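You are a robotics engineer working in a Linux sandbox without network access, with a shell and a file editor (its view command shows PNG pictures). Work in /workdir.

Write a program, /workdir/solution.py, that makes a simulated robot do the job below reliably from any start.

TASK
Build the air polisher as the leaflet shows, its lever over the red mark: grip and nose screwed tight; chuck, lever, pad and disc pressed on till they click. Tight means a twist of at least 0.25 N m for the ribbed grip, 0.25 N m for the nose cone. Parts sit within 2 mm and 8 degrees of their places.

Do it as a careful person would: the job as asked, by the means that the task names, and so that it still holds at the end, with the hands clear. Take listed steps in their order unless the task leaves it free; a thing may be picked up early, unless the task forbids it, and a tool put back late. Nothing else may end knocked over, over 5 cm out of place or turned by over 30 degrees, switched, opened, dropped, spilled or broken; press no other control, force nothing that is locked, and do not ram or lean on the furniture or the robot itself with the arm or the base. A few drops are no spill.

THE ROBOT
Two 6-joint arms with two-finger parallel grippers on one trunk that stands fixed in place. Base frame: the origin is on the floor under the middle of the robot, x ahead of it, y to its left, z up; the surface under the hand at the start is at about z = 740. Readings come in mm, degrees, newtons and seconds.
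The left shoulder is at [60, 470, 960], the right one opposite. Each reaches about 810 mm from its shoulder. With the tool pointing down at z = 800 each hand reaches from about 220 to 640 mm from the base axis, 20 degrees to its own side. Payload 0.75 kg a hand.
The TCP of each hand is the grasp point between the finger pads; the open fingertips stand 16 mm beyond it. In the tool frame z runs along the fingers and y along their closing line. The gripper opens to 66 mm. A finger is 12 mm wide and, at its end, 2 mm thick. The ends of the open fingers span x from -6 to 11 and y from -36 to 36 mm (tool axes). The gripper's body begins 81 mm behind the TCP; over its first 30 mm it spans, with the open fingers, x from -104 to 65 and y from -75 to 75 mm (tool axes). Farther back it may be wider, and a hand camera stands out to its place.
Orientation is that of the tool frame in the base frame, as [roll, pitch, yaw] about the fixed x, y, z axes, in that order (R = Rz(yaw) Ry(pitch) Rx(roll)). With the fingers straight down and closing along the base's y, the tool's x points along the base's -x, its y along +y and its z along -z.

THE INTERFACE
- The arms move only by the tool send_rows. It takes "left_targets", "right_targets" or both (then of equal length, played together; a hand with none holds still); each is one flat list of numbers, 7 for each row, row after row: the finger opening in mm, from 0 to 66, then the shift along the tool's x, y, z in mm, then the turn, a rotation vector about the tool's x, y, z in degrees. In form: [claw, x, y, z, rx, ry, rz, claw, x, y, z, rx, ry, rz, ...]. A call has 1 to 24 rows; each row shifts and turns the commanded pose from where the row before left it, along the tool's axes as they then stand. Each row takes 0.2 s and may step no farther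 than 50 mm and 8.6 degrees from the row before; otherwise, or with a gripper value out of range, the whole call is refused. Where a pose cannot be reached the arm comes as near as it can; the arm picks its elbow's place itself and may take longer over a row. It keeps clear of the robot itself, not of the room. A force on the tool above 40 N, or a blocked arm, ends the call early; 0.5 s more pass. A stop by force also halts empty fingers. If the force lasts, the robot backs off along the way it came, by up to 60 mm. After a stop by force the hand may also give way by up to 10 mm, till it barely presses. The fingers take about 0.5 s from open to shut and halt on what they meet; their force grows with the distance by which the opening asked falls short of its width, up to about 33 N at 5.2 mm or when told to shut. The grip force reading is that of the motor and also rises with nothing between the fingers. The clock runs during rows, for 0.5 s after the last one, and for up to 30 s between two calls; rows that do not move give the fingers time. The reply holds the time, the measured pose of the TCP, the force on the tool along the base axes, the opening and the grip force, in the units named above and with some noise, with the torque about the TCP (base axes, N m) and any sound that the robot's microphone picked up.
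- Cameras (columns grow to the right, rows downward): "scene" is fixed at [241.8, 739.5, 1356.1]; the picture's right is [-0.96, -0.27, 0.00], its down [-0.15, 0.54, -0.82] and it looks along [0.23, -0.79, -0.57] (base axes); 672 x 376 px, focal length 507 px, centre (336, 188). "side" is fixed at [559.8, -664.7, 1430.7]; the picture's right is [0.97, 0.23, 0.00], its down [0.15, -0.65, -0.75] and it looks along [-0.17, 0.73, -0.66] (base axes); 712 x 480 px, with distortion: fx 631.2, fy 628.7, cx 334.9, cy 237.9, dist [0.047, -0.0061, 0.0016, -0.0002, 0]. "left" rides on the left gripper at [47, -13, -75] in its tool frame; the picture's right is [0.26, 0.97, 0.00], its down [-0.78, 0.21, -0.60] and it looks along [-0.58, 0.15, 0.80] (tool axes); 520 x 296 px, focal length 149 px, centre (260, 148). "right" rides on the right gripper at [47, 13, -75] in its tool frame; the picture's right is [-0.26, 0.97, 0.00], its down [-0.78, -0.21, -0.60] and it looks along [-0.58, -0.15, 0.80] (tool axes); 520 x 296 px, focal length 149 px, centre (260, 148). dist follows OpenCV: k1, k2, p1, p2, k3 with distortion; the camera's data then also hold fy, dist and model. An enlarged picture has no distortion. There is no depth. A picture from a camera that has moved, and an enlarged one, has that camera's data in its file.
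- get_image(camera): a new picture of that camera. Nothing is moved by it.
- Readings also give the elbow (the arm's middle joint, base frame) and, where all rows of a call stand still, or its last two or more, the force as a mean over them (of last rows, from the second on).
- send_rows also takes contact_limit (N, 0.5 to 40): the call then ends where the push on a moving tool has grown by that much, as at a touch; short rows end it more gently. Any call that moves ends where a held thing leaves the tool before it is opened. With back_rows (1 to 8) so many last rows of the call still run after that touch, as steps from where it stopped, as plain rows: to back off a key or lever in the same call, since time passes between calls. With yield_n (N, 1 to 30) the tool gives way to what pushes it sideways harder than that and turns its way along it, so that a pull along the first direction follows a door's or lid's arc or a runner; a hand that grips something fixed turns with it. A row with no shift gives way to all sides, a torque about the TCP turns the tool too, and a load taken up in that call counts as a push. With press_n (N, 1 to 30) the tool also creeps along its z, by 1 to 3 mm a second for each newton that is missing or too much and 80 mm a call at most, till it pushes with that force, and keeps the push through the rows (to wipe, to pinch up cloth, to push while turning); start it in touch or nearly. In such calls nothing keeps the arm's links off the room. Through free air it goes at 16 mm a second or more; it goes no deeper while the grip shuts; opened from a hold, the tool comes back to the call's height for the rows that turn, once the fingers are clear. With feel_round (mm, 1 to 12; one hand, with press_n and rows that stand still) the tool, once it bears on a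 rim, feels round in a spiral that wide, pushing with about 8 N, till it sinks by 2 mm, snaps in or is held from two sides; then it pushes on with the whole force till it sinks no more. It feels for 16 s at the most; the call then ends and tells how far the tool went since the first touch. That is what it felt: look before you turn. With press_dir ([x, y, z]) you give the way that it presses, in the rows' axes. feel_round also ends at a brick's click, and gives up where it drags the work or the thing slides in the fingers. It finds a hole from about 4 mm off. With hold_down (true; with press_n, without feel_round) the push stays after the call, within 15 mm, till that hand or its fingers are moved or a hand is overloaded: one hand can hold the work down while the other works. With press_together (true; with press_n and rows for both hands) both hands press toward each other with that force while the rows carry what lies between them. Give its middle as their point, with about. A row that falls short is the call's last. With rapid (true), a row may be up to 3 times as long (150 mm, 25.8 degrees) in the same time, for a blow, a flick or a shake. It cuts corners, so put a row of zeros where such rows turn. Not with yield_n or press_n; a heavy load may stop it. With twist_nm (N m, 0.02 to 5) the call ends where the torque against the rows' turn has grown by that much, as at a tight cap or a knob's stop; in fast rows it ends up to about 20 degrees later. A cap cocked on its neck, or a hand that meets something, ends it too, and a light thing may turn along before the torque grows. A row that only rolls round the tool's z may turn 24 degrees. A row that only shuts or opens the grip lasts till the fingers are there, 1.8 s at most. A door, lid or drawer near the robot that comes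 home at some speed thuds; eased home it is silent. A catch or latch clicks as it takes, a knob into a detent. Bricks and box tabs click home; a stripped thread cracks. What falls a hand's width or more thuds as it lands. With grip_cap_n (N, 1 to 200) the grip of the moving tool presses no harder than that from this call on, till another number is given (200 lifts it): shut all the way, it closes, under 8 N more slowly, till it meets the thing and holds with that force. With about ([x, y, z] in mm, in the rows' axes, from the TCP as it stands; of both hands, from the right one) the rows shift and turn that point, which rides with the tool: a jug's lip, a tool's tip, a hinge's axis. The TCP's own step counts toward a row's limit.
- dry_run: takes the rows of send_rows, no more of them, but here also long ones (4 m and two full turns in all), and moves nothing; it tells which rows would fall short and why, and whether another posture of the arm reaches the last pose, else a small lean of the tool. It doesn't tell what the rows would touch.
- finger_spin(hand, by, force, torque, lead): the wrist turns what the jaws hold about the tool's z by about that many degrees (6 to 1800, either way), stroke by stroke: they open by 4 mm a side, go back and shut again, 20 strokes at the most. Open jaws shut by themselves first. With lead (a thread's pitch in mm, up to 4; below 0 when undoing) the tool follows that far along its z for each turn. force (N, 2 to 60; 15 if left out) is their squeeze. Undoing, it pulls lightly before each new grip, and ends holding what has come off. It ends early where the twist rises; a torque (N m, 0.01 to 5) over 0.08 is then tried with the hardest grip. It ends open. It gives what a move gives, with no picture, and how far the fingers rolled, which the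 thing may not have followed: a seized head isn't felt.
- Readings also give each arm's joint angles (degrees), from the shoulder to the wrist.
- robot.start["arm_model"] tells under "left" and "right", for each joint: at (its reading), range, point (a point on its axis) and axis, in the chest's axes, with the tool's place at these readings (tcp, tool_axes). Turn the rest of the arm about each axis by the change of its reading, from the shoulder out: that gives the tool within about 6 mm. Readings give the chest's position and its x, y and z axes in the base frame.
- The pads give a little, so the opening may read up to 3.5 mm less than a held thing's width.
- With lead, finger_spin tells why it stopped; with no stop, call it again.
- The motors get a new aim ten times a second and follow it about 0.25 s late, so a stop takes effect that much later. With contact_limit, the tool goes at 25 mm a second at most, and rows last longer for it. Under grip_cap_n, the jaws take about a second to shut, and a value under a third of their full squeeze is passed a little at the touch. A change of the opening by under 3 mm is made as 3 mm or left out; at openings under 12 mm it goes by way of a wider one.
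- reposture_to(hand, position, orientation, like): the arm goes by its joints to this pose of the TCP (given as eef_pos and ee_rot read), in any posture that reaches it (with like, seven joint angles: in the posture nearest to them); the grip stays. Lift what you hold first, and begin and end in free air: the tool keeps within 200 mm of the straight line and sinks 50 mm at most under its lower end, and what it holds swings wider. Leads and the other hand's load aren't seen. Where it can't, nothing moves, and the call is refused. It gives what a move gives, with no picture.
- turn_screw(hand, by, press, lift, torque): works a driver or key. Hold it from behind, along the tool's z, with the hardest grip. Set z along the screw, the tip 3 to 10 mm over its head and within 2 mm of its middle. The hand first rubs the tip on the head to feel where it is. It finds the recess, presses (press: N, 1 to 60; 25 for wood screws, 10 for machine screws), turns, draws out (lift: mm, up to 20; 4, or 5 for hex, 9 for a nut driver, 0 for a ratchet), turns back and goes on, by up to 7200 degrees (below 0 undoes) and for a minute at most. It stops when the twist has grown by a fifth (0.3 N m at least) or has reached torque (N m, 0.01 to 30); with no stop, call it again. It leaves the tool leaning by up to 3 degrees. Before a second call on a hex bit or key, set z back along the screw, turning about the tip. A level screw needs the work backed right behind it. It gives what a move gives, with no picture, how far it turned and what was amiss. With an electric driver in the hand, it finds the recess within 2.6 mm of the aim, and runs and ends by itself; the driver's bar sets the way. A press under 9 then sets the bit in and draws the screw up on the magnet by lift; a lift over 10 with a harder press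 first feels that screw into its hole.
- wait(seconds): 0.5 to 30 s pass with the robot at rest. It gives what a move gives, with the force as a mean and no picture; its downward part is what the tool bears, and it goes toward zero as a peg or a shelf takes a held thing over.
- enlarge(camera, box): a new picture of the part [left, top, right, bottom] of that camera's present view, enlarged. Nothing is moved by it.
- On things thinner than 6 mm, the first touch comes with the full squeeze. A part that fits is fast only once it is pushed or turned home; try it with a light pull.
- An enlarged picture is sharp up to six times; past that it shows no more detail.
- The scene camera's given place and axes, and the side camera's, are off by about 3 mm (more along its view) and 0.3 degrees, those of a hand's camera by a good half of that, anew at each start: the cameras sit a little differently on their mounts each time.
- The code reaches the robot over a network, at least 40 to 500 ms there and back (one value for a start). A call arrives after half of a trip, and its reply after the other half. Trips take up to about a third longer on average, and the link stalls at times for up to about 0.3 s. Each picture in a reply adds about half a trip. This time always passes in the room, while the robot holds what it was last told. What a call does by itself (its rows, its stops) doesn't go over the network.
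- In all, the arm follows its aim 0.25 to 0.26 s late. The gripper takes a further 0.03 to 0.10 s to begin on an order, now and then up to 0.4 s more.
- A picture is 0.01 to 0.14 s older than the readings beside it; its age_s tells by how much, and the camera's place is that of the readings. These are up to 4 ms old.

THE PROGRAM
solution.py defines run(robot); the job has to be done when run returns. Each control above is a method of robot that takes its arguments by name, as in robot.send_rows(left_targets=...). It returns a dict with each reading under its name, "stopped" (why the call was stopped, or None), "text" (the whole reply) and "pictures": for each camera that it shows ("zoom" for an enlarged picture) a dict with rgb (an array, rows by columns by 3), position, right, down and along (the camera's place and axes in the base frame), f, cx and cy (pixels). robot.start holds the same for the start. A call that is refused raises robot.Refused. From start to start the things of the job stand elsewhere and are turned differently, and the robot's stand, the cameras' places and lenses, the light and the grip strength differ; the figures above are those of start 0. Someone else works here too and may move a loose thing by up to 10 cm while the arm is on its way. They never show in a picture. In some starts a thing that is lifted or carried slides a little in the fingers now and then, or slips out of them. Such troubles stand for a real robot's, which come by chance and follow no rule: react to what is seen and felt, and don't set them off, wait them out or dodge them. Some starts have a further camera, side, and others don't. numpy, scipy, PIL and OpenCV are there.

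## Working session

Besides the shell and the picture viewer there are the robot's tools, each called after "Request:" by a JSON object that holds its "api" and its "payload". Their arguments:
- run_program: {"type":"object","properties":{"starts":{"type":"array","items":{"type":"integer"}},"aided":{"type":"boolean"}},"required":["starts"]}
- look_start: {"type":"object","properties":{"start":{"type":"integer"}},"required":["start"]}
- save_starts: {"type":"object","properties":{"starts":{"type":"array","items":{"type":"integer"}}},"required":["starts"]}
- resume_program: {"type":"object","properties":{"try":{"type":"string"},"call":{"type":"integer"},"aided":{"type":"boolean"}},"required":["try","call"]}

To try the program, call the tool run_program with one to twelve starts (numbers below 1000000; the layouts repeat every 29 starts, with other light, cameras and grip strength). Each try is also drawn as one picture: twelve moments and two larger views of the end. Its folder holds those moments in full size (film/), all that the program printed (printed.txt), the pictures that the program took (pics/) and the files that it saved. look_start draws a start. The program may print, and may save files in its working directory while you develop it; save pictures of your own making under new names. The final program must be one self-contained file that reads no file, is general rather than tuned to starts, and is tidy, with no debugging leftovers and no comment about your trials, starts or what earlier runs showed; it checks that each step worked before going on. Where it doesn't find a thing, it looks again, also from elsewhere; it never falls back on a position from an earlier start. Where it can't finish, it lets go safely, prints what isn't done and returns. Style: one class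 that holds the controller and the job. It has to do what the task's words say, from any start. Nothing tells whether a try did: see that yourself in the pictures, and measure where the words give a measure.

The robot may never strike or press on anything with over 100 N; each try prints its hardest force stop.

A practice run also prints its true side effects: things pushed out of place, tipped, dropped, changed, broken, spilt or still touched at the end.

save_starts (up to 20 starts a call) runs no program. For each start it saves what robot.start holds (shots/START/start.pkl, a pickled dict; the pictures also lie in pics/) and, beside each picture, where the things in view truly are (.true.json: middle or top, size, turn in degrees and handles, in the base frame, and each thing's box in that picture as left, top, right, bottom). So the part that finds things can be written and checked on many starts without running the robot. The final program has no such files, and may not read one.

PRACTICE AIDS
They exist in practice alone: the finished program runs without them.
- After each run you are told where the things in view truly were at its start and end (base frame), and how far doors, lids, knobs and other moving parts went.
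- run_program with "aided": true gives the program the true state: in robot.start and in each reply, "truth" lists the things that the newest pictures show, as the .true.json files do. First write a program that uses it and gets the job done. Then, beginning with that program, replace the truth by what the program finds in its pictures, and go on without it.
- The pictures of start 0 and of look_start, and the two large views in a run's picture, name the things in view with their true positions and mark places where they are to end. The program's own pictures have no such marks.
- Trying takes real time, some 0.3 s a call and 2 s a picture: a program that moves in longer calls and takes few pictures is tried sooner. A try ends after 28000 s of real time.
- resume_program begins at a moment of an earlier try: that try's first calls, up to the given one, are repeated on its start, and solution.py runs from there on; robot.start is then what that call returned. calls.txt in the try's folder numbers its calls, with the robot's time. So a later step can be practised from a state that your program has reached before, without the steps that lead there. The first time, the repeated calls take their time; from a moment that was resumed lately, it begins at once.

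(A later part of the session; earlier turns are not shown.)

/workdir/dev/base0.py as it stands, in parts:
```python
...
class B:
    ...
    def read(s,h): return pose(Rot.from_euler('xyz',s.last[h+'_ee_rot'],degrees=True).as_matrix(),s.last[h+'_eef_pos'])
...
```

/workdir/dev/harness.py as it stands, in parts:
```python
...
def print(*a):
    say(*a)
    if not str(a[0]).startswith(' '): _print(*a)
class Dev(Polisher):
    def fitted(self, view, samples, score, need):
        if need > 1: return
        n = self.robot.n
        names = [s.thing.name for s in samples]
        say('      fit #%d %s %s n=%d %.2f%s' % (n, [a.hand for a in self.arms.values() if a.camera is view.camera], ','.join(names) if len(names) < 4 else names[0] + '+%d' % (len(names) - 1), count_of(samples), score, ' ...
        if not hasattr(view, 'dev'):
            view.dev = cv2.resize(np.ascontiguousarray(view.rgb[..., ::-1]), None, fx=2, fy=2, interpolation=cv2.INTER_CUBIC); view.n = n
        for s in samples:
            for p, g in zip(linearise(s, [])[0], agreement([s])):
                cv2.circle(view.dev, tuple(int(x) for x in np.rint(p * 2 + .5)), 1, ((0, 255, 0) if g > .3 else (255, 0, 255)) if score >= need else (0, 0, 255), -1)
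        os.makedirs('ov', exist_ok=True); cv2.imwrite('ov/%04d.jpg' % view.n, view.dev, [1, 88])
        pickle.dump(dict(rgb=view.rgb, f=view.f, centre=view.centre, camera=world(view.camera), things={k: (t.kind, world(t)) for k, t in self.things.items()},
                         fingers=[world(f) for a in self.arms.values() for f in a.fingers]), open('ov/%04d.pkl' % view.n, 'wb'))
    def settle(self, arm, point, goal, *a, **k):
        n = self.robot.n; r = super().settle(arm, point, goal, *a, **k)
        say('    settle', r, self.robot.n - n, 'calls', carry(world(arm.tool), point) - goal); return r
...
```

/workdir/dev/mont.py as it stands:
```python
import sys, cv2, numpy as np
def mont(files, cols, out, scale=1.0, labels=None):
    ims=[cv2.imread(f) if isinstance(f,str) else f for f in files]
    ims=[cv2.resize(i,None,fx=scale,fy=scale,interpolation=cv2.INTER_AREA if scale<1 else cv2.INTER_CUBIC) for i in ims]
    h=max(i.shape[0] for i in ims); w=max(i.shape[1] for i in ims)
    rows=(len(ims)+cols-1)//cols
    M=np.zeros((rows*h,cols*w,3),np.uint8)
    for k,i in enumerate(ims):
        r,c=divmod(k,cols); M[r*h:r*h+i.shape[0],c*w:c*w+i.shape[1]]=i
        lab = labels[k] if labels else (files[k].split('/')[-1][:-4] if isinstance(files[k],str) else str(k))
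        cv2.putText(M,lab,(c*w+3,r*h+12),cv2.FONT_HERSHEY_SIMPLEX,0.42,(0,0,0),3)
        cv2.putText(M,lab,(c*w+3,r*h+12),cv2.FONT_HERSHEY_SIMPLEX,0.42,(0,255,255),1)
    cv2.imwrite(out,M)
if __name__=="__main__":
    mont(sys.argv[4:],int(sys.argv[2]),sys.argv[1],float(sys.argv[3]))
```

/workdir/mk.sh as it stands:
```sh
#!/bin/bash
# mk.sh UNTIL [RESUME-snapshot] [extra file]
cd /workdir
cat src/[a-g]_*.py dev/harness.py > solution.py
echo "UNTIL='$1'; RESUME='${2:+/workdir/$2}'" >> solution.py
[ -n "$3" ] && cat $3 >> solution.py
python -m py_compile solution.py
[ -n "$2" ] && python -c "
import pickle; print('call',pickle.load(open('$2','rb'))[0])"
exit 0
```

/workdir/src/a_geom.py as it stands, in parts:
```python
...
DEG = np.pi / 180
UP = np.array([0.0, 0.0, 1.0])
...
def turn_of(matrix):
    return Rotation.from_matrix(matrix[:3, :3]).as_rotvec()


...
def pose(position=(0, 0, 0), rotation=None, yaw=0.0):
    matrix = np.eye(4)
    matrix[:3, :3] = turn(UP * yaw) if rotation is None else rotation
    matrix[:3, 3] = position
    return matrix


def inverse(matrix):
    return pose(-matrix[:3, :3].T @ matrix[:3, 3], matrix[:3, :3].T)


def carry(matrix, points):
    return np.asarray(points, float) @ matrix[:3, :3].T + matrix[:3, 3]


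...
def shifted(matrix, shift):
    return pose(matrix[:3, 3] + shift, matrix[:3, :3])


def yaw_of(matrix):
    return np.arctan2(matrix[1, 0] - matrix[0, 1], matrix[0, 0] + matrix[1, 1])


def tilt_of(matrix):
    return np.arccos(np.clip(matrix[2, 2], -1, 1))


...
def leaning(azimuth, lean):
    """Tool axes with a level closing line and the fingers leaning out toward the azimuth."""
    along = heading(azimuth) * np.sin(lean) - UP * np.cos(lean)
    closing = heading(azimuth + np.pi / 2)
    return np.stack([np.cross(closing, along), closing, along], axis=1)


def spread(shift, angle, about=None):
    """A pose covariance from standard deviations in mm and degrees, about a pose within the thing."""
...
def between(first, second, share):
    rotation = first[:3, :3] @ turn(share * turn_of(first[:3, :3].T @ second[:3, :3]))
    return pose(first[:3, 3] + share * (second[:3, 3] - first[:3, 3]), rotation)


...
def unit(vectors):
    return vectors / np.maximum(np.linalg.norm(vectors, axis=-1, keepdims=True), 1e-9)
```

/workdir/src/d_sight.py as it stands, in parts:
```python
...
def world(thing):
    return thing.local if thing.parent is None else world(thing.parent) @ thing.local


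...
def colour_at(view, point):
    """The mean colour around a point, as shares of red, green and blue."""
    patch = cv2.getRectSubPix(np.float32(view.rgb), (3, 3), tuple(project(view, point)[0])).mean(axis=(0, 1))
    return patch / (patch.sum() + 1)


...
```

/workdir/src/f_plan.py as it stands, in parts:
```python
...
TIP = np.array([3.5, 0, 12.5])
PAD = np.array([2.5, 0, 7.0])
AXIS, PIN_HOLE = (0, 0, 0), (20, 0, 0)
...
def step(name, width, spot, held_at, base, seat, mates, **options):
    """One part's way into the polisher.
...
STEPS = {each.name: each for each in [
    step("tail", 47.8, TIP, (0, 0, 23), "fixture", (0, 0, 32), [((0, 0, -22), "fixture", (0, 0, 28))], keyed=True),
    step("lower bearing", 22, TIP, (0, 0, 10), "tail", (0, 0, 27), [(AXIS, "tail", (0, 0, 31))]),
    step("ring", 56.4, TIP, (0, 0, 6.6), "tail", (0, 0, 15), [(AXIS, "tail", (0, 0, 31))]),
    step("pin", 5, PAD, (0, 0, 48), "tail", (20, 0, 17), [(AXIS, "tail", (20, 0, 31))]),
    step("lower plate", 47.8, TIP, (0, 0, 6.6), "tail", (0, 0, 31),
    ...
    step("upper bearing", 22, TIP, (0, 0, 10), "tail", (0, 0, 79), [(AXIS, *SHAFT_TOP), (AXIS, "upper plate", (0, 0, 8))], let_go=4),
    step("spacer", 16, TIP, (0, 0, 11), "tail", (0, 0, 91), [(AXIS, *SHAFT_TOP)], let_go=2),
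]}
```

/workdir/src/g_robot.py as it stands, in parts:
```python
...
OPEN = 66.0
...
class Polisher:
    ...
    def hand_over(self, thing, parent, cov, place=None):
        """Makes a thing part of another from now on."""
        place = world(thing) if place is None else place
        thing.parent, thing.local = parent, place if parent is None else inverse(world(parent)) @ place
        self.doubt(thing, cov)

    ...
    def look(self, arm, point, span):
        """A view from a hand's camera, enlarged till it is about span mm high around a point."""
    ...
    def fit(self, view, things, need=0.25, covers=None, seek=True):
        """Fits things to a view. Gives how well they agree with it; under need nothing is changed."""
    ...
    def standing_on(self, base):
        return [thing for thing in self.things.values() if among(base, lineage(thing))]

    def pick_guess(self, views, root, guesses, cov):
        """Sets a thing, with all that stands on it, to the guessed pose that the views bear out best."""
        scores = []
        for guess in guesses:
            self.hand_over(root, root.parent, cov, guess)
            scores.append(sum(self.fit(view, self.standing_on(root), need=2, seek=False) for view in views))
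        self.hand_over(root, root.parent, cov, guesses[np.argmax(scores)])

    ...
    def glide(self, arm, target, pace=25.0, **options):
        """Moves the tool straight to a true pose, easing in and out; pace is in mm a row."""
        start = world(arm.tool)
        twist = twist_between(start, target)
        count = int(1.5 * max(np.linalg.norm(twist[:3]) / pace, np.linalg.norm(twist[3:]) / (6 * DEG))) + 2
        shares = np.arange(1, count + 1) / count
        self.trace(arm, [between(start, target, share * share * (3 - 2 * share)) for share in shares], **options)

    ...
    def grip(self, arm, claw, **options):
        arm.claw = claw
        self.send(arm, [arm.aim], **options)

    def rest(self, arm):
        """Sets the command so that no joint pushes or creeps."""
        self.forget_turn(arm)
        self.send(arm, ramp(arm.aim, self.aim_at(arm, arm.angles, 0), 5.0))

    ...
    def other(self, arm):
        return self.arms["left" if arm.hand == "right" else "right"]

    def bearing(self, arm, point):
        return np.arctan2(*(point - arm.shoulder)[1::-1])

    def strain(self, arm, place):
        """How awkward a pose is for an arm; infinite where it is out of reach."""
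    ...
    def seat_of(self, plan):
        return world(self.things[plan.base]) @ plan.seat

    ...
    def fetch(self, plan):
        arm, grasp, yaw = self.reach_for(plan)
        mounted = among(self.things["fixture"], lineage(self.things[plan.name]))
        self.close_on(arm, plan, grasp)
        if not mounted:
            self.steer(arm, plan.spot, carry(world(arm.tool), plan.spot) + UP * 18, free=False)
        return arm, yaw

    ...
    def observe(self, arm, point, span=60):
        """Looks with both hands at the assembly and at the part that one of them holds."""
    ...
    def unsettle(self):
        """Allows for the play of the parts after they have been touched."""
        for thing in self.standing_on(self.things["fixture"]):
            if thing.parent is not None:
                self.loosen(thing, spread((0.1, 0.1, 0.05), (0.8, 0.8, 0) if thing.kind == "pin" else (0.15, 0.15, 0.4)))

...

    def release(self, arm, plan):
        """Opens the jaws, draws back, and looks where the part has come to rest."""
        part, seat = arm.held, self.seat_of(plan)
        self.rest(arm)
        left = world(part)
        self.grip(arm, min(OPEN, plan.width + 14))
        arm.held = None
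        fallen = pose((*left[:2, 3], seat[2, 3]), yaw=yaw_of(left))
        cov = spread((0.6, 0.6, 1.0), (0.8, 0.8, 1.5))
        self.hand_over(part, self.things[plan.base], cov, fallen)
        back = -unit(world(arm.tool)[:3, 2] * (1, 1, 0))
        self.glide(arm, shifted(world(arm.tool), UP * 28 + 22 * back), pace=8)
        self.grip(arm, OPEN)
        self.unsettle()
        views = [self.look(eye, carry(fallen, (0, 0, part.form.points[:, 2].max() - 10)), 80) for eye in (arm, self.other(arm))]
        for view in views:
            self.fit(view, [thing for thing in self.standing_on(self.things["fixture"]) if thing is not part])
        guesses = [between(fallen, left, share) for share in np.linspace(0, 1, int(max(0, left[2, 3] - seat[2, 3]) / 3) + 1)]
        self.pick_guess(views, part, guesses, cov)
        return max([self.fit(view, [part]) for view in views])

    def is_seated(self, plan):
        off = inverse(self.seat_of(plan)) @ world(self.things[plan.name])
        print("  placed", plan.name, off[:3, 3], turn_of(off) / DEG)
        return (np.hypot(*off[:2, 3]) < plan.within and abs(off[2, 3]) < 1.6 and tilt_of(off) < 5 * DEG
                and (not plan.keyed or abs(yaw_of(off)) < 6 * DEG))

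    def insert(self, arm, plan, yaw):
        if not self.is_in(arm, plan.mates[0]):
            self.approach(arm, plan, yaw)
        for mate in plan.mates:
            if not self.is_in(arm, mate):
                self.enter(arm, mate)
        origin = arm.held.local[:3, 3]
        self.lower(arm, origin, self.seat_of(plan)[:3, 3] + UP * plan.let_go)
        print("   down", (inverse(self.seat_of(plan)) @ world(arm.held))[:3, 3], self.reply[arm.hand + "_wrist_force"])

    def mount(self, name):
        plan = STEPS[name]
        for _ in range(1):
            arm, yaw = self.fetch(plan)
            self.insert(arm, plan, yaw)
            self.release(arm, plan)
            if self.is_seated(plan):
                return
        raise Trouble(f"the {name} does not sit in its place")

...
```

Request:
{"api": "resume_program", "payload": {"try": "020_start0", "call": 259}}

```text
start 0: the program ran to its end; ended at 450 s after 106 calls; force stops 0; side effects: none; picture: runs/021_start0/film.png
truly, at the start (base frame, mm): tail head middle [341.0, -118.0, 771.0], turned -94.0 degrees; exhaust ring middle [328.0, -257.0, 760.0], turned -94.0 degrees; locating pin middle [533.0, 113.0, 779.0], turned -92.0 degrees; ball bearing middle [381.0, 175.0, 762.0], turned -92.0 degrees; end plate middle [385.0, 249.0, 760.0], turned -92.0 degrees; ball bearing middle [434.0, 174.0, 762.0], turned -92.0 degrees; end plate middle [459.0, 247.0, 760.0], turned -92.0 degrees; motor cylinder middle [535.0, 245.0, 776.0], turned -92.0 degrees; rotor middle [530.0, 171.0, 796.0], turned -92.0 degrees; vane middle [379.0, 117.0, 765.0], turned -92.0 degrees; vane middle [415.0, 116.0, 765.0], turned -92.0 degrees; vane middle [451.0, 115.0, 765.0], turned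 -92.0 degrees; vane middle [487.0, 114.0, 765.0], turned -92.0 degrees; shaft spacer middle [480.0, 172.0, 764.0], turned -92.0 degrees; ribbed grip middle [480.0, -263.0, 794.0], turned -94.0 degrees; nose cone middle [422.0, -163.0, 771.0], turned -94.0 degrees
truly, at the end (base frame, mm): tail head middle [487.0, 0.0, 776.0], turned -93.0 degrees; exhaust ring middle [495.0, 0.0, 791.0], turned -38.0 degrees; locating pin middle [515.0, -2.0, 824.0], turned -120.0 degrees; ball bearing middle [495.0, 0.0, 805.0], turned -122.0 degrees; end plate middle [495.0, -1.0, 807.0], turned -92.0 degrees; ball bearing middle [434.0, 174.0, 762.0], turned -92.0 degrees; end plate middle [459.0, 247.0, 760.0], turned -92.0 degrees; motor cylinder middle [496.0, 0.0, 831.0], turned -94.0 degrees; rotor middle [495.0, 0.0, 851.0], turned -135.0 degrees; vane middle [488.0, 7.0, 831.0], turned -46.0 degrees; vane middle [414.0, 117.0, 765.0], turned -92.0 degrees; vane middle [450.0, 116.0, 765.0], turned -92.0 degrees; vane middle [486.0, 114.0, 765.0], turned -92.0 degrees; shaft spacer middle [480.0, 173.0, 764.0], turned -92.0 degrees; ribbed grip middle [480.0, -264.0, 794.0], turned -93.0 degrees; nose cone middle [421.0, -164.0, 771.0], turned -93.0 degrees
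FAILED in vane 1 cent call last):
  File "solution.py", line 1462, in run
    stage(); job.done.append(name)
    ~~~~~^^
  File "solution.py", line 1403, in <lambda>
    stages.append((name, lambda name=name: (self.mount_vane if "vane" in name else self.mount)(name)))
                                           ~~~~~~~~~~~~~~~~~~~~~~~~~~~~~~~~~~~~~~~~~~~~~~~~~~~^^^^^^
  File "solution.py", line 1396, in mount_vane
    self.mount(name)
    ~~~~~~~~~~^^^^^^
  File "solution.py", line 1352, in mount
    raise Trouble(f"the {name} does not sit in its place")
<run_path>.Trouble: the vane 1 does not sit in its place

done ['cylinder'] calls 365 real 201
```

```bash
cd /workdir; cut -c1-150 runs/021_start0/log.txt | sed -n '/== vane 1/,/FAILED/p'; ls runs/021_start0/ov | grep jpg | tail -14; cat ov.sh
```

```text
== vane 1 at call 309, time 376, real 107
   rotor off by -31.235445657456726
      fit #316 ['right'] pin+5 n=445 0.33
      fit #316 ['right'] rotor n=108 0.49
    settle True 2 calls [ 0.98 -0.26 -0.21]
    settle True 2 calls [0.61 0.16 0.52]
    grip #321 0.0 7.6 10.7
    grip #324 28 27.6 0.1
      fit #326 ['right'] pin+5 n=439 0.42
      fit #326 ['left'] pin+5 n=328 0.49
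   rotor off by 0.6451137477764195
      fit #331 ['left'] left board+5 n=341 0.48
      fit #331 ['left'] vane 1 n=34 0.35
      fit #333 ['left'] left board,vane 2,vane 3 n=203 0.51
      fit #333 ['left'] vane 1 n=82 0.52
    settle True 2 calls [ 0.58  0.43 -1.18]
    settle True 1 calls [-0.54  0.37 -0.38]
    grip #337 0.0 1.8 32.5
      fit #343 ['left'] pin+6 n=563 0.46
      fit #343 ['right'] pin+5 n=378 0.50
      fit #343 ['left'] vane 1 n=43 0.33
      fit #343 ['right'] vane 1 n=72 0.75
      fit #346 ['left'] pin+6 n=605 0.49
      fit #346 ['right'] pin+4 n=359 0.50
      fit #346 ['left'] vane 1 n=72 0.44
      fit #346 ['right'] vane 1 n=108 0.68
      fit #349 ['left'] pin+6 n=631 0.49
      fit #349 ['right'] pin+4 n=366 0.51
      fit #349 ['left'] vane 1 n=72 0.41
      fit #349 ['right'] vane 1 n=130 0.76
    settle True 2 calls [-0.04  0.2   0.82]
   dip [ 0.49 -0.7  -1.31] [6.6, -6.6, -1.4]
   dip [-0.12  0.24 -3.44] [5.9, -6.7, 0.5]
      fit #355 ['left'] rotor+5 n=524 0.52
      fit #355 ['right'] pin+5 n=377 0.49
      fit #355 ['left'] vane 1 n=62 0.46
      fit #355 ['right'] vane 1 n=108 0.65
   seen [-0.39 -0.16 -3.64]
   down [ 0.27  0.19 12.86] [1.3, -1.2, 2.1]
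    grip #361 17 16.8 0.1
    grip #363 66.0 65.8 0.1
      fit #365 ['left'] pin+6 n=761 0.50
      fit #365 ['right'] pin+5 n=561 0.51
      fit #365 ['left'] vane 1 n=19 0.40
      fit #365 ['right']  n=0 0.00 REJECTED
  placed vane 1 [-0.51  0.26  2.31] [ 0.13 -0.97 -0.04]
FAILED in vane 1 cent call last):
0280.jpg
0283.jpg
0290.jpg
0294.jpg
0309.jpg
0316.jpg
0326.jpg
0331.jpg
0333.jpg
0343.jpg
0346.jpg
0349.jpg
0355.jpg
0365.jpg
#!/bin/bash
# ov.sh RUN scale cols n1 n2 ...
d=$(ls -d /workdir/runs/$1*/ | head -1); s=$2; c=$3; shift 3
python /workdir/dev/mont.py /workdir/dev/m1.png $c $s $(for n in "$@"; do printf "$d/ov/%04d.jpg " $n; done)
```

```bash
cd /workdir; python - <<'E'
p='/workdir/dev/harness.py'
s=open(p).read()
s=s.replace("        n = self.robot.n\n        names","        n = view.n\n        names").replace("; view.n = n\n","\n").replace("' % (n, [a.hand","' % (n, [a.hand")
s=s.replace("    def settle(self","    def look(self, *a):\n        v = super().look(*a); v.n = self.robot.n; return v\n    def settle(self")
open(p,'w').write(s)
E
ls runs/021_start0/pics | tail -30 | grep png; python dev/mont.py dev/m1.png 2 1.8 $(ls runs/021_start0/pics/*.png | tail -6)
```

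```text
357_zoom.png
366_zoom.png
367_zoom.png
373_zoom.png
375_zoom.png
385_zoom.png
386_zoom.png
388_zoom.png
389_zoom.png
391_zoom.png
392_zoom.png
397_zoom.png
398_zoom.png
408_zoom.png
409_zoom.png
```

View /workdir/dev/m1.png

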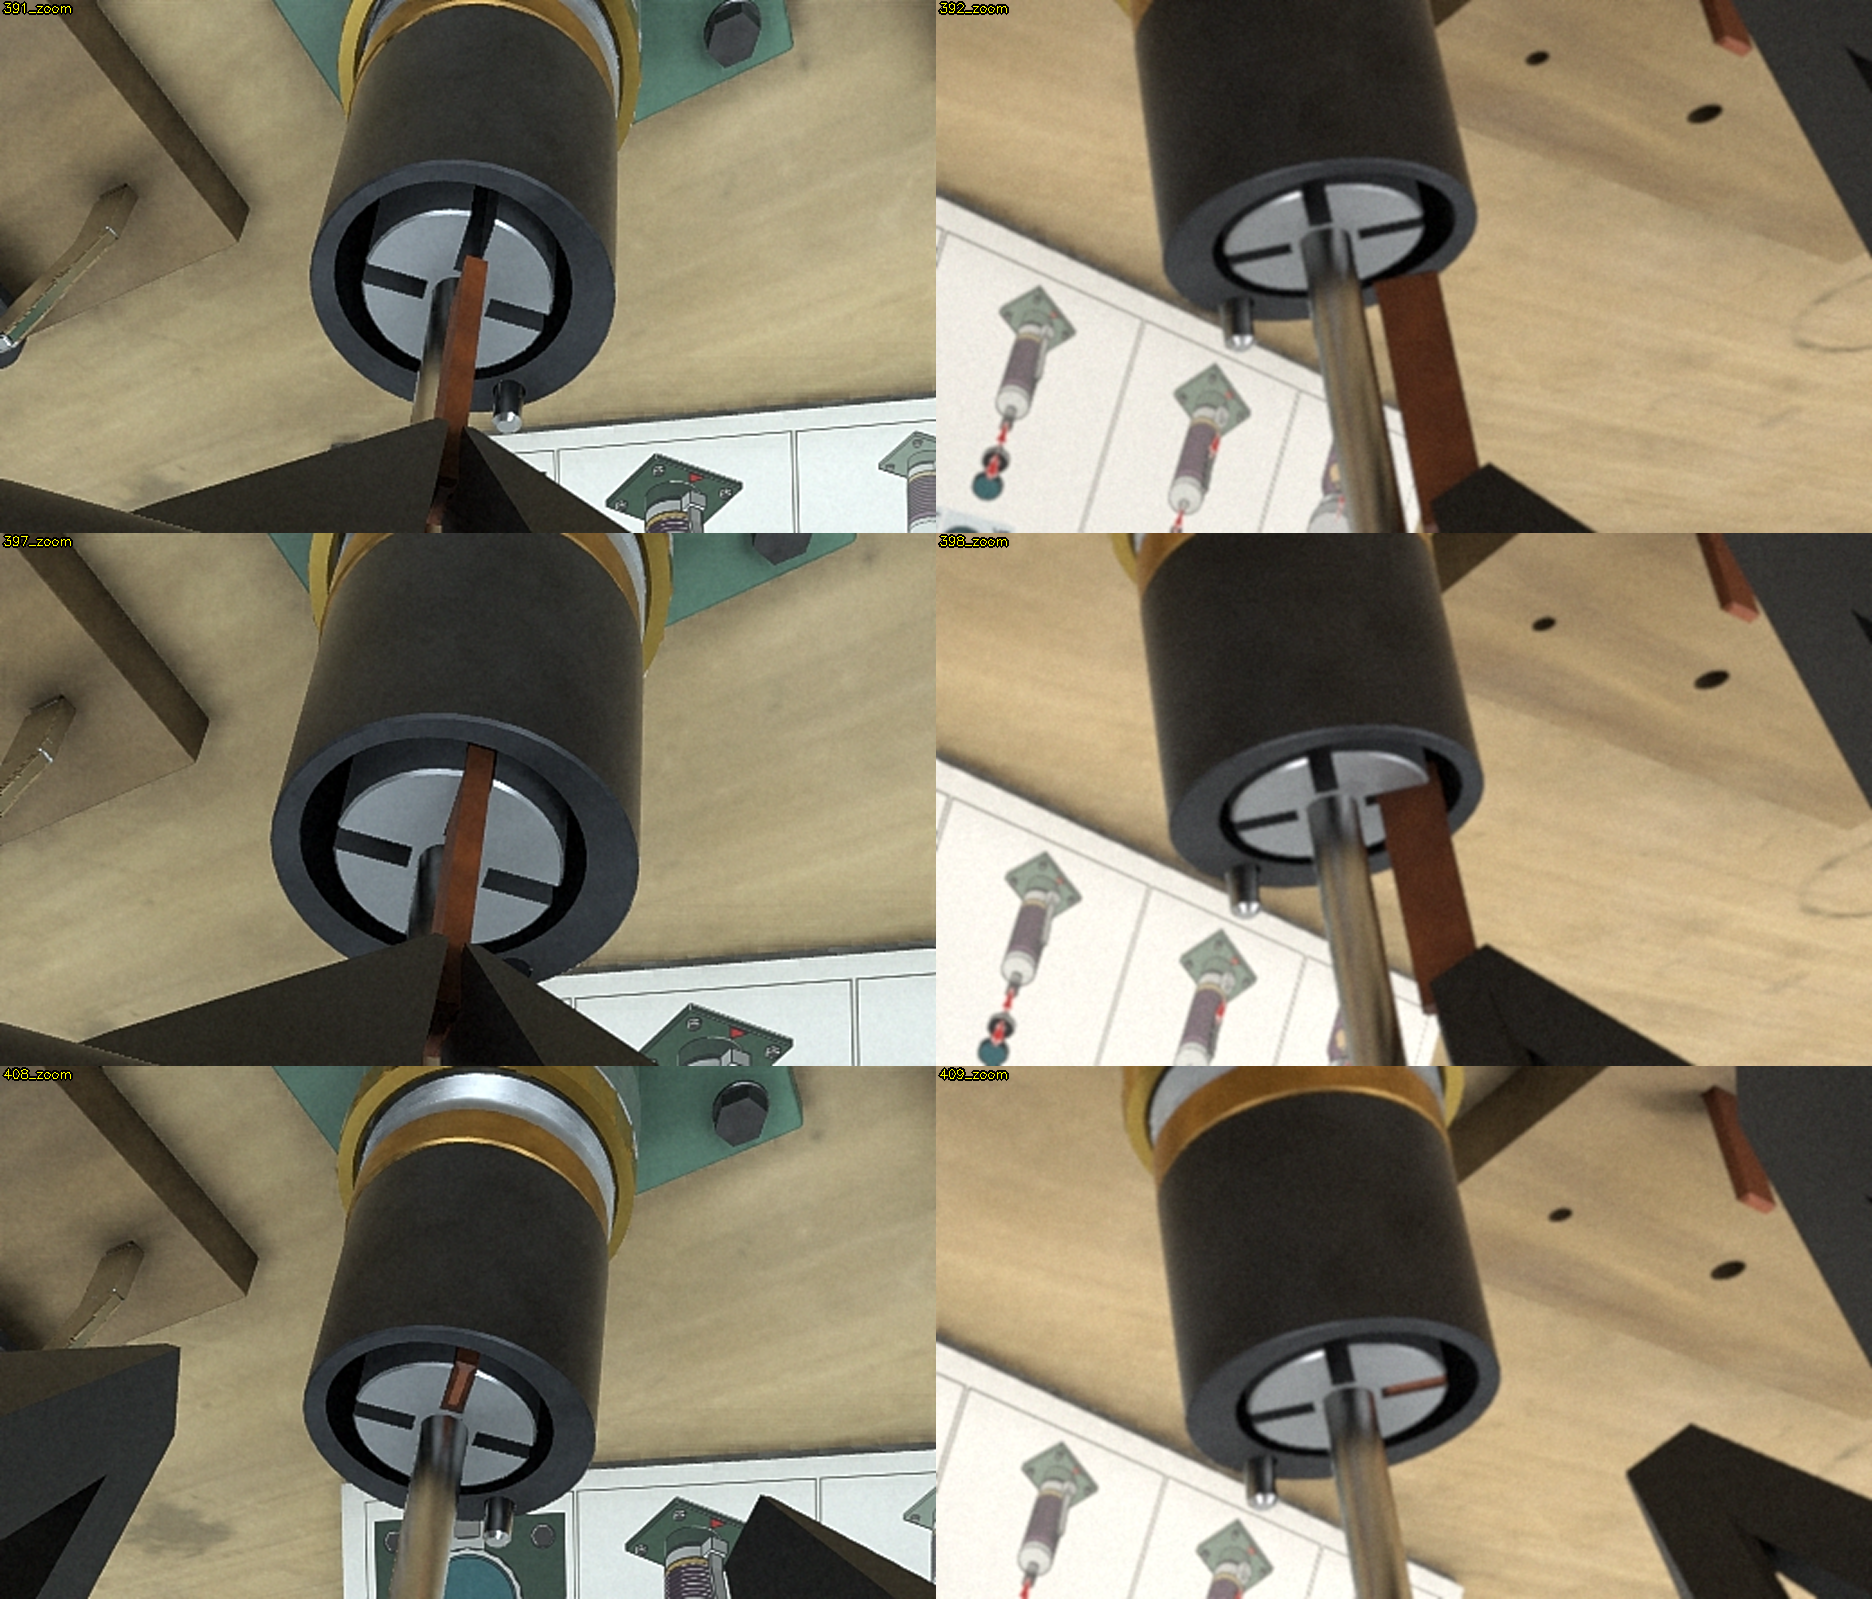

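```bash
cd /workdir; python - <<'E'
p='/workdir/src/g_robot.py'
s=open(p).read()
a=s.index('    def release(self'); b=s.index('    def insert(self')
s=s[:a]+'''    def release(self, arm, plan):
        """Opens the jaws, draws back, and tells whether the part has come to rest in its place."""
        part, seat = arm.held, self.seat_of(plan)
        self.rest(arm)
        left = world(part)
        self.grip(arm, min(OPEN, plan.width + 14))
        arm.held = None
        fallen, cov = pose((*left[:2, 3], seat[2, 3]), yaw=yaw_of(left)), spread((0.6, 0.6, 1.0), (0.8, 0.8, 1.5))
        self.hand_over(part, self.things[plan.base], cov, fallen)
        self.glide(arm, shifted(world(arm.tool), UP * 28 - 22 * unit(world(arm.tool)[:3, 2] * (1, 1, 0))), pace=8)
        self.grip(arm, OPEN)
        self.unsettle()
        views = [self.look(eye, carry(fallen, (0, 0, part.form.points[:, 2].max() - 10)), 80) for eye in (arm, self.other(arm))]
        for view in views:
            self.fit(view, [thing for thing in self.standing_on(self.things["fixture"]) if thing is not part])
        if part.kind == "vane" and self.is_sunk(plan, *views):
            self.hand_over(part, part.parent, spread(0.1, 0.1), self.seat_of(plan))
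            return True
        shares = np.linspace(0, 1, int(max(0, left[2, 3] - seat[2, 3]) / 3) + 1)
        self.pick_guess(views, part, [between(fallen, left, share) for share in shares], cov)
        return max([self.fit(view, [part]) for view in views]) >= 0.25 and self.is_seated(plan)

    def is_sunk(self, plan, front, side):
        """Whether a vane's red shows in its slot, and not over it."""
        def red(view, x, y, z):
            return colour_at(view, carry(self.seat_of(plan), (x, y, z))) @ (1, -1, 0)

        inside = max(red(front, x, y, 39) for x in (-2, 0, 2) for y in (-0.7, 0.7)) - red(front, 2, 6, 40)
        over = max(red(side, x, 0, 44.5) for x in (-2, 0, 2)) - red(side, 2, 6, 40)
        print("  red", inside, over)
        return inside > 0.07 and over < inside / 2

    def is_seated(self, plan):
        off = inverse(self.seat_of(plan)) @ world(self.things[plan.name])
        print("  placed", plan.name, off[:3, 3], turn_of(off) / DEG)
        return (np.hypot(*off[:2, 3]) < plan.within and abs(off[2, 3]) < 1.9 and tilt_of(off) < 6 * DEG
                and (not plan.keyed or abs(yaw_of(off)) < 6 * DEG))

'''+s[b:]
s=s.replace('''            self.release(arm, plan)
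            if self.is_seated(plan):
''','''            if self.release(arm, plan):
''')
open(p,'w').write(s)
E
./mk.sh spacer runs/021_start0/snap_cylinder.pkl
```

```text
call 309
```

Request:
{"api": "resume_program", "payload": {"try": "021_start0", "call": 309}}

```text
start 0: the program ran to its end; ended at 915 s after 412 calls; force stops 0; side effects: none; picture: runs/022_start0/film.png
truly, at the start (base frame, mm): tail head middle [341.0, -118.0, 771.0], turned -94.0 degrees; exhaust ring middle [328.0, -257.0, 760.0], turned -94.0 degrees; locating pin middle [533.0, 113.0, 779.0], turned -92.0 degrees; ball bearing middle [381.0, 175.0, 762.0], turned -92.0 degrees; end plate middle [385.0, 249.0, 760.0], turned -92.0 degrees; ball bearing middle [434.0, 174.0, 762.0], turned -92.0 degrees; end plate middle [459.0, 247.0, 760.0], turned -92.0 degrees; motor cylinder middle [535.0, 245.0, 776.0], turned -92.0 degrees; rotor middle [530.0, 171.0, 796.0], turned -92.0 degrees; vane middle [379.0, 117.0, 765.0], turned -92.0 degrees; vane middle [415.0, 116.0, 765.0], turned -92.0 degrees; vane middle [451.0, 115.0, 765.0], turned -92.0 degrees; vane middle [487.0, 114.0, 765.0], turned -92.0 degrees; shaft spacer middle [480.0, 172.0, 764.0], turned -92.0 degrees; ribbed grip middle [480.0, -263.0, 794.0], turned -94.0 degrees; nose cone middle [422.0, -163.0, 771.0], turned -94.0 degrees
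truly, at the end (base frame, mm): tail head middle [487.0, 0.0, 776.0], turned -91.0 degrees; exhaust ring middle [494.0, 0.0, 791.0], turned -35.0 degrees; locating pin middle [515.0, 0.0, 824.0], turned -128.0 degrees; end plate middle [495.0, 0.0, 807.0], turned -91.0 degrees; ball bearing middle [495.0, 0.0, 857.0], turned -100.0 degrees; end plate middle [496.0, 0.0, 855.0], turned -91.0 degrees; motor cylinder middle [496.0, 1.0, 831.0], turned -93.0 degrees; rotor middle [495.0, 0.0, 851.0], turned -4.0 degrees; vane middle [494.0, -11.0, 831.0], turned 82.0 degrees; vane middle [507.0, -1.0, 831.0], turned 172.0 degrees; vane middle [496.0, 11.0, 831.0], turned -98.0 degrees; shaft spacer middle [495.0, 0.0, 871.0], turned -106.0 degrees; ribbed grip middle [480.0, -264.0, 794.0], turned -93.0 degrees; nose cone middle [421.0, -164.0, 771.0], turned -93.0 degrees; chuck middle [340.0, -191.0, 769.0], turned -93.0 degrees; backing pad middle [485.0, -180.0, 760.0], turned -93.0 degrees
done ['spacer'] calls 721 real 979
```

```bash
cd /workdir; grep -v 'fit #\|grip #\|settle True' runs/022_start0/log.txt | cut -c1-130; grep REJ runs/022_start0/log.txt
```

```text
== vane 1 at call 309, time 376, real 0
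   rotor off by -31.235445657456726
   rotor off by -1.8532336891592265
   dip [ 0.29  0.43 -2.28] [2.1, -3.4, 1.2]
   seen [ 0.04  0.04 -2.25]
   down [ 0.25  0.23 14.45] [1.5, -0.7, 3.9]
  red 0.20854723453521729 0.00064048171043396
   offsets [ 0.42  0.1   0.08 -0.02 -1.32  2.84] [ 0.43  0.41 -0.31 -3.09  1.88 -0.52] base [-0.22 -1.44  1.06] [ 1.55 -0.11 -0.56
== vane 2 at call 366, time 449, real 91
   rotor off by -93.01513530717375
   rotor off by -51.010551916050886
   rotor off by -28.378495981033865
   rotor off by -0.7454814953464541
   dip [ 0.08  0.14 -2.75] [3.1, -2.5, 1.9]
   seen [-0.48 -0.18 -3.  ]
   down [-0.62  0.37 12.29] [2.0, -1.8, 2.9]
  red 0.20516124367713928 0.027646154165267944
   offsets [ 0.41  0.1   0.09 -0.04 -1.32  2.87] [ 0.45  0.42 -0.28 -3.13  1.8  -0.47] base [-0.17 -1.34  1.02] [ 1.66 -0.15 -0.47
== vane 3 at call 444, time 550, real 285
   rotor off by -91.43109092333972
   rotor off by -47.35854522356493
   rotor off by 0.8359515287442074
   dip [-0.26  0.31 -2.16] [3.3, -4.5, 0.6]
   seen [-0.39 -0.32 -2.51]
   down [ 0.64  0.21 14.7 ] [-6.8, 6.8, -0.1]
  red 0.20250993967056274 -0.0013672113418579102
   offsets [ 0.4   0.1   0.09 -0.06 -1.33  2.89] [ 0.45  0.43 -0.27 -3.15  1.75 -0.45] base [-0.16 -1.37  1.01] [ 1.79 -0.16 -0.4 
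== vane 4 at call 508, time 640, real 457
   rotor off by -89.3799160233369
   rotor off by -46.2478138828214
   rotor off by -3.093076720224609
   dip [ 0.57 -0.76 -0.39] [3.1, -3.4, 1.6]
   dip [-1.06  1.12 -5.14] [3.8, -3.9, 1.7]
   seen [-1.31  0.67 -5.01]
   down [ 0.47  0.21 14.48] [1.7, -0.6, 2.1]
  red 0.2127021849155426 -0.0013809502124786377
   offsets [ 0.4   0.1   0.1  -0.06 -1.34  2.9 ] [ 0.46  0.42 -0.24 -3.17  1.74 -0.41] base [-0.17 -1.38  1.  ] [ 1.87 -0.17 -0.38
== rotor turn at call 580, time 737, real 631
   rotor off by 42.58502414484403
   rotor off by 2.7255822132801164
   offsets [ 0.4   0.09  0.11 -0.05 -1.34  2.9 ] [ 0.47  0.42 -0.24 -3.2   1.73 -0.39] base [-0.17 -1.37  0.99] [ 1.85 -0.16 -0.39
== upper plate at call 601, time 768, real 693
   dip [ 0.38 -0.29 -2.3 ] [-5.2, 7.2, -0.8]
   seen [ 0.32 -0.79 -2.36]
   down [ 0.58 -0.01  0.74] [2.5, -3.0, 1.1]
  placed upper plate [0.64 0.2  0.57] [-0.08 -0.53  0.33]
   offsets [ 0.41  0.09  0.11 -0.06 -1.34  2.9 ] [ 0.45  0.41 -0.23 -3.2   1.73 -0.39] base [-0.19 -1.41  0.99] [ 1.84 -0.12 -0.39
== upper bearing at call 642, time 817, real 751
   dip [-0.1   0.13 -3.03] [8.1, -8.6, 1.1]
   seen [-0.51 -0.19 -3.25]
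   dip [-0.22  0.17 -3.3 ] [1.6, -0.8, 1.9]
   seen [-0.22 -0.35 -3.46]
   down [0.47 0.31 4.12] [1.4, -0.7, 3.8]
  placed upper bearing [ 0.4   0.2  -0.18] [-0.03 -0.42 -9.46]
   offsets [ 0.41  0.09  0.1  -0.05 -1.33  2.88] [ 0.45  0.41 -0.23 -3.19  1.73 -0.4 ] base [-0.19 -1.39  0.88] [ 1.88 -0.15 -0.45
== spacer at call 685, time 870, real 879
   dip [-0.02 -0.42 -1.37] [3.6, -3.5, 2.8]
   dip [ 0.26  0.42 -3.47] [1.5, -1.3, 1.5]
   seen [ 0.   -0.3  -3.52]
   down [ 0.49 -0.22  0.59] [4.5, -4.4, 4.7]
  placed spacer [ 0.18 -0.03 -0.47] [ -0.47  -0.42 -12.82]
   offsets [ 0.41  0.09  0.1  -0.05 -1.33  2.88] [ 0.45  0.4  -0.22 -3.19  1.73 -0.4 ] base [-0.19 -1.43  0.91] [ 1.87 -0.16 -0.45
done ['spacer'] calls 721 real 979
```

View /workdir/runs/022_start0/film.png

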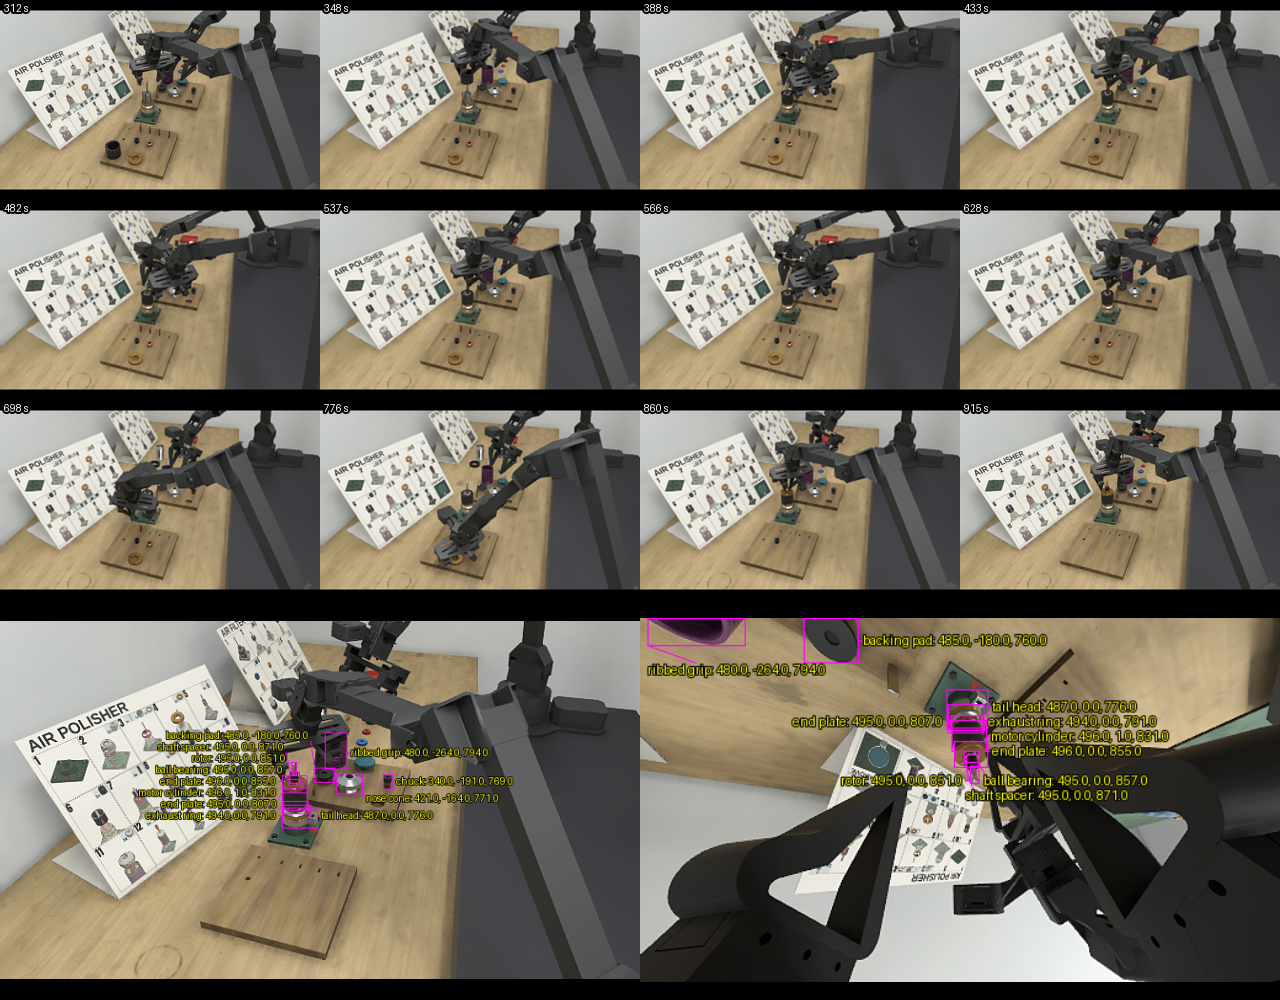

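```bash
cd /workdir; python - <<'E'
p='/workdir/src/f_plan.py'
s=open(p).read()
s=s.replace('''let_go=2),
]}''','''let_go=2),
    step("grip", 56.4, PAD, (0, 0, 65), "tail", (0, 0, 23), [(AXIS, "upper plate", (0, 0, 8))], let_go=4),
    step("nose", 56.4, TIP, (0, 0, 15), "tail", (0, 0, 90), [(AXIS, "grip", (0, 0, 76))], let_go=4),
]}''')
open(p,'w').write(s)
E
cat > dev/e6.py <<'E'
def truth(job,name):
    for cam in ('side','scene'):
        r=job.robot.get_image(camera=cam)
        for t in r.get('truth',[]):
            if t['name']==name: return t['centre'],t['yaw'],t['tilt']
def AFTER(job):
    plan=STEPS['grip']
    arm,yaw=job.fetch(plan); job.insert(arm,plan,yaw)
    job.observe(arm,carry(job.seat_of(plan),(0,0,40)),130)
    print('rest',(inverse(job.seat_of(plan))@world(arm.held))[:3,3],truth(job,'ribbed grip'))
    pickle.dump((job.robot.n, {k: v for k, v in job.__dict__.items() if k != 'robot'}), open('snap_x.pkl', 'wb'))
    c=world(arm.held)[:3,3]
    for lean in (25,30,35,40,45,50):
        b=job.bearing(arm,c); row=[]
        for d in range(-70,71,10):
            ax=leaning(b+d*DEG,lean*DEG); row.append(job.strain(arm,pose(c+UP*65-ax@PAD,ax)))
        print(lean,np.array(row).round(1))
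E
./mk.sh spacer runs/022_start0/snap_spacer.pkl dev/e6.py
```

```text
call 721
```

Request:
{"api": "resume_program", "payload": {"try": "022_start0", "call": 721, "aided": true}}

```text
start 0: the program ran to its end; ended at 974 s after 45 calls; force stops 1, the hardest at 40 N; side effects: dg grip is still touched; picture: runs/023_start0/film.png
truly, at the start (base frame, mm): tail head middle [341.0, -118.0, 771.0], turned -94.0 degrees; exhaust ring middle [328.0, -257.0, 760.0], turned -94.0 degrees; locating pin middle [533.0, 113.0, 779.0], turned -92.0 degrees; ball bearing middle [381.0, 175.0, 762.0], turned -92.0 degrees; end plate middle [385.0, 249.0, 760.0], turned -92.0 degrees; ball bearing middle [434.0, 174.0, 762.0], turned -92.0 degrees; end plate middle [459.0, 247.0, 760.0], turned -92.0 degrees; motor cylinder middle [535.0, 245.0, 776.0], turned -92.0 degrees; rotor middle [530.0, 171.0, 796.0], turned -92.0 degrees; vane middle [379.0, 117.0, 765.0], turned -92.0 degrees; vane middle [415.0, 116.0, 765.0], turned -92.0 degrees; vane middle [451.0, 115.0, 765.0], turned -92.0 degrees; vane middle [487.0, 114.0, 765.0], turned -92.0 degrees; shaft spacer middle [480.0, 172.0, 764.0], turned -92.0 degrees; ribbed grip middle [480.0, -263.0, 794.0], turned -94.0 degrees; nose cone middle [422.0, -163.0, 771.0], turned -94.0 degrees
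truly, at the end (base frame, mm): tail head middle [487.0, 0.0, 777.0], turned -90.0 degrees; exhaust ring middle [494.0, 0.0, 791.0], turned -34.0 degrees; locating pin middle [514.0, 0.0, 824.0], turned -120.0 degrees; end plate middle [495.0, -1.0, 807.0], turned -90.0 degrees; ball bearing middle [434.0, 174.0, 762.0], turned -92.0 degrees; end plate middle [458.0, 245.0, 760.0], turned -92.0 degrees; motor cylinder middle [494.0, -2.0, 831.0], turned -85.0 degrees; rotor middle [494.0, -1.0, 851.0], turned 1.0 degrees; vane middle [484.0, -1.0, 831.0], turned 1.0 degrees; shaft spacer middle [480.0, 172.0, 764.0], turned -92.0 degrees; ribbed grip middle [494.0, -1.0, 838.0], turned -71.0 degrees; nose cone middle [421.0, -164.0, 771.0], turned -93.0 degrees; chuck middle [340.0, -191.0, 769.0], turned -93.0 degrees; backing pad middle [485.0, -180.0, 760.0], turned -93.0 degrees; fleece disc middle [404.0, -259.0, 770.0], turned -93.0 degrees; paddle lever middle [484.0, -116.0, 785.0], turned -93.0 degrees
rest [0.03 0.17 4.59] ([494.0, -1.0, 838.0], -71.0, 1)
25 [inf inf 2.9 1.2 0.6 0.4 0.2 0.2 0.2 0.4 0.7 1.3 3.  inf inf]
30 [inf inf 1.6 0.8 0.5 0.3 0.2 0.2 0.2 0.4 0.6 0.9 1.7 inf inf]
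35 [inf 3.1 1.3 0.9 0.7 0.5 0.3 0.2 0.3 0.5 0.8 1.  1.4 3.2 inf]
40 [inf 2.4 1.3 1.1 0.9 0.7 0.5 0.4 0.6 0.8 1.1 1.3 1.5 2.5 inf]
45 [inf 2.2 1.6 1.5 1.4 1.2 1.1 1.2 1.2 1.4 1.5 1.6 1.7 2.3 inf]
50 [inf 2.2 1.9 1.9 2.  2.1 2.9 inf inf 2.3 2.2 2.1 2.1 2.4 inf]
done ['spacer'] calls 766 real 126
```

```bash
cd /workdir; head -3 runs/023_start0/calls.txt; diff <(head -725 runs/022_start0/calls.txt) <(head -725 runs/023_start0/calls.txt) | head -20; sed -n '305,312p;715,724p' runs/023_start0/calls.txt; grep -v 'grip #\|settle True' runs/023_start0/log.txt | cut -c1-150 | head -60; ls runs/023_start0/pics | head -5; ls -la --time-style=full-iso runs/023_start0 | head -20
```

```text
1 2.4 s send_rows
2 2.4 s enlarge
3 2.7 s enlarge
578,721c578,725
< 578 737.1 s send_rows
< 579 737.1 s enlarge
< 580 737.2 s enlarge
< 581 739.5 s send_rows
< 582 741.7 s send_rows
< 583 743.1 s send_rows
< 584 744.7 s send_rows
< 585 747.2 s send_rows
< 586 748.4 s send_rows
< 587 750.0 s send_rows
< 588 750.1 s enlarge
< 589 751.4 s send_rows
< 590 752.4 s send_rows
< 591 753.1 s send_rows
< 592 753.9 s send_rows
< 593 756.1 s send_rows
< 594 759.3 s send_rows
< 595 760.5 s send_rows
< 596 761.4 s send_rows
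305 371.9 s send_rows
306 374.5 s send_rows
307 375.9 s send_rows
308 375.9 s enlarge
309 376.0 s enlarge
310 377.8 s send_rows
311 380.2 s send_rows
312 381.6 s send_rows
715 911.3 s send_rows
716 912.1 s send_rows
717 913.1 s send_rows
718 915.4 s send_rows
719 916.4 s send_rows
720 916.5 s enlarge
721 916.6 s enlarge
722 920.4 s send_rows
723 921.6 s send_rows
724 921.7 s enlarge
   #722 stops so far: 1, the hardest at 40 N
   #723 stops so far: 1, the hardest at 40 N
      fit #724 ['right'] right board+3 n=302 0.35
      fit #724 ['right'] grip n=196 0.36
   #725 stops so far: 1, the hardest at 40 N
      fit #726 ['right'] right board+3 n=217 0.35
      fit #726 ['right'] grip n=317 0.41
   #727 stops so far: 1, the hardest at 40 N
   #728 stops so far: 1, the hardest at 40 N
   #729 stops so far: 1, the hardest at 40 N
   #730 stops so far: 1, the hardest at 40 N
   #731 stops so far: 1, the hardest at 40 N
   #732 stops so far: 1, the hardest at 40 N
   #733 stops so far: 1, the hardest at 40 N
   #734 stops so far: 1, the hardest at 40 N
   #735 stops so far: 1, the hardest at 40 N
   #736 stops so far: 1, the hardest at 40 N
      fit #737 ['right'] cylinder+6 n=139 0.23 REJECTED
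      fit #738 ['left'] pin+8 n=278 0.26
      fit #737 ['right'] grip n=282 0.42
      fit #738 ['left'] grip n=83 0.67
   #739 stops so far: 1, the hardest at 40 N
      fit #740 ['right'] cylinder+4 n=182 0.20 REJECTED
      fit #741 ['left'] pin+4 n=177 0.20 REJECTED
      fit #740 ['right'] grip n=162 0.46
      fit #741 ['left'] grip n=122 0.63
   #742 stops so far: 1, the hardest at 40 N
   #743 stops so far: 1, the hardest at 40 N
   #744 stops so far: 1, the hardest at 40 N
   #745 stops so far: 1, the hardest at 40 N
   #746 stops so far: 1, the hardest at 40 N
      fit #747 ['right'] cylinder+4 n=123 0.25
      fit #748 ['left'] cylinder,upper plate n=202 0.47
      fit #747 ['right'] grip n=188 0.51
      fit #748 ['left'] grip n=142 0.33
   #749 stops so far: 1, the hardest at 40 N
   #750 stops so far: 1, the hardest at 40 N
   #751 stops so far: 1, the hardest at 40 N
   #752 stops so far: 1, the hardest at 40 N
   #753 stops so far: 1, the hardest at 40 N
   dip [-0.6  0.1 -3.5] [7.4, 7.8, 0.7]
      fit #754 ['right'] cylinder+3 n=71 0.25
      fit #755 ['left'] cylinder+3 n=125 0.55
      fit #754 ['right'] grip n=207 0.42
      fit #755 ['left'] grip n=149 0.56
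   seen [ 0.78  1.12 -3.49]
   #756 stops so far: 1, the hardest at 40 N
   #757 stops so far: 1, the hardest at 40 N
   #758 stops so far: 1, the hardest at 40 N
   #759 stops so far: 1, the hardest at 40 N
   #760 stops so far: 1, the hardest at 40 N
   #761 stops so far: 1, the hardest at 40 N
   #762 stops so far: 1, the hardest at 40 N
   #763 stops so far: 1, the hardest at 40 N
   down [-0.28  0.26  3.76] [4.1, 3.7, 3.6]
      fit #764 ['right'] pin+7 n=431 0.23 REJECTED
      fit #765 ['left'] pin+7 n=306 0.36
      fit #764 ['right'] grip n=276 0.34
      fit #765 ['left'] grip n=157 0.56
rest [0.03 0.17 4.59] ([494.0, -1.0, 838.0], -71.0, 1)
781_zoom.json
781_zoom.png
784_zoom.json
784_zoom.png
786_zoom.json
total 3176
drwxr-xr-x  5 agent agent    4096 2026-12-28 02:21:12.465677996 +0000 .
drwxr-xr-x 26 agent agent    4096 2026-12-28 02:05:17.761637728 +0000 ..
-rw-r--r--  1 agent agent   16248 1970-01-01 00:00:00.000000000 +0000 calls.txt
drwxr-xr-x  2 agent agent    4096 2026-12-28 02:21:12.453677995 +0000 film
-rw-r--r--  1 agent agent 1490851 1970-01-01 00:00:00.000000000 +0000 film.png
-rw-r--r--  1 agent agent    3268 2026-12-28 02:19:31.689673745 +0000 log.txt
drwxr-xr-x  2 agent agent    4096 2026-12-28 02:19:24.254562586 +0000 ov
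drwxr-xr-x  2 agent agent    4096 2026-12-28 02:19:31.494980444 +0000 pics
-rw-r--r--  1 agent agent     480 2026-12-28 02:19:31.689673745 +0000 printed.txt
-rw-r--r--  1 agent agent 1632971 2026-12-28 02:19:31.511287516 +0000 snap_x.pkl
-rw-r--r--  1 agent agent   78084 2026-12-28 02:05:17.775379037 +0000 solution.py
```

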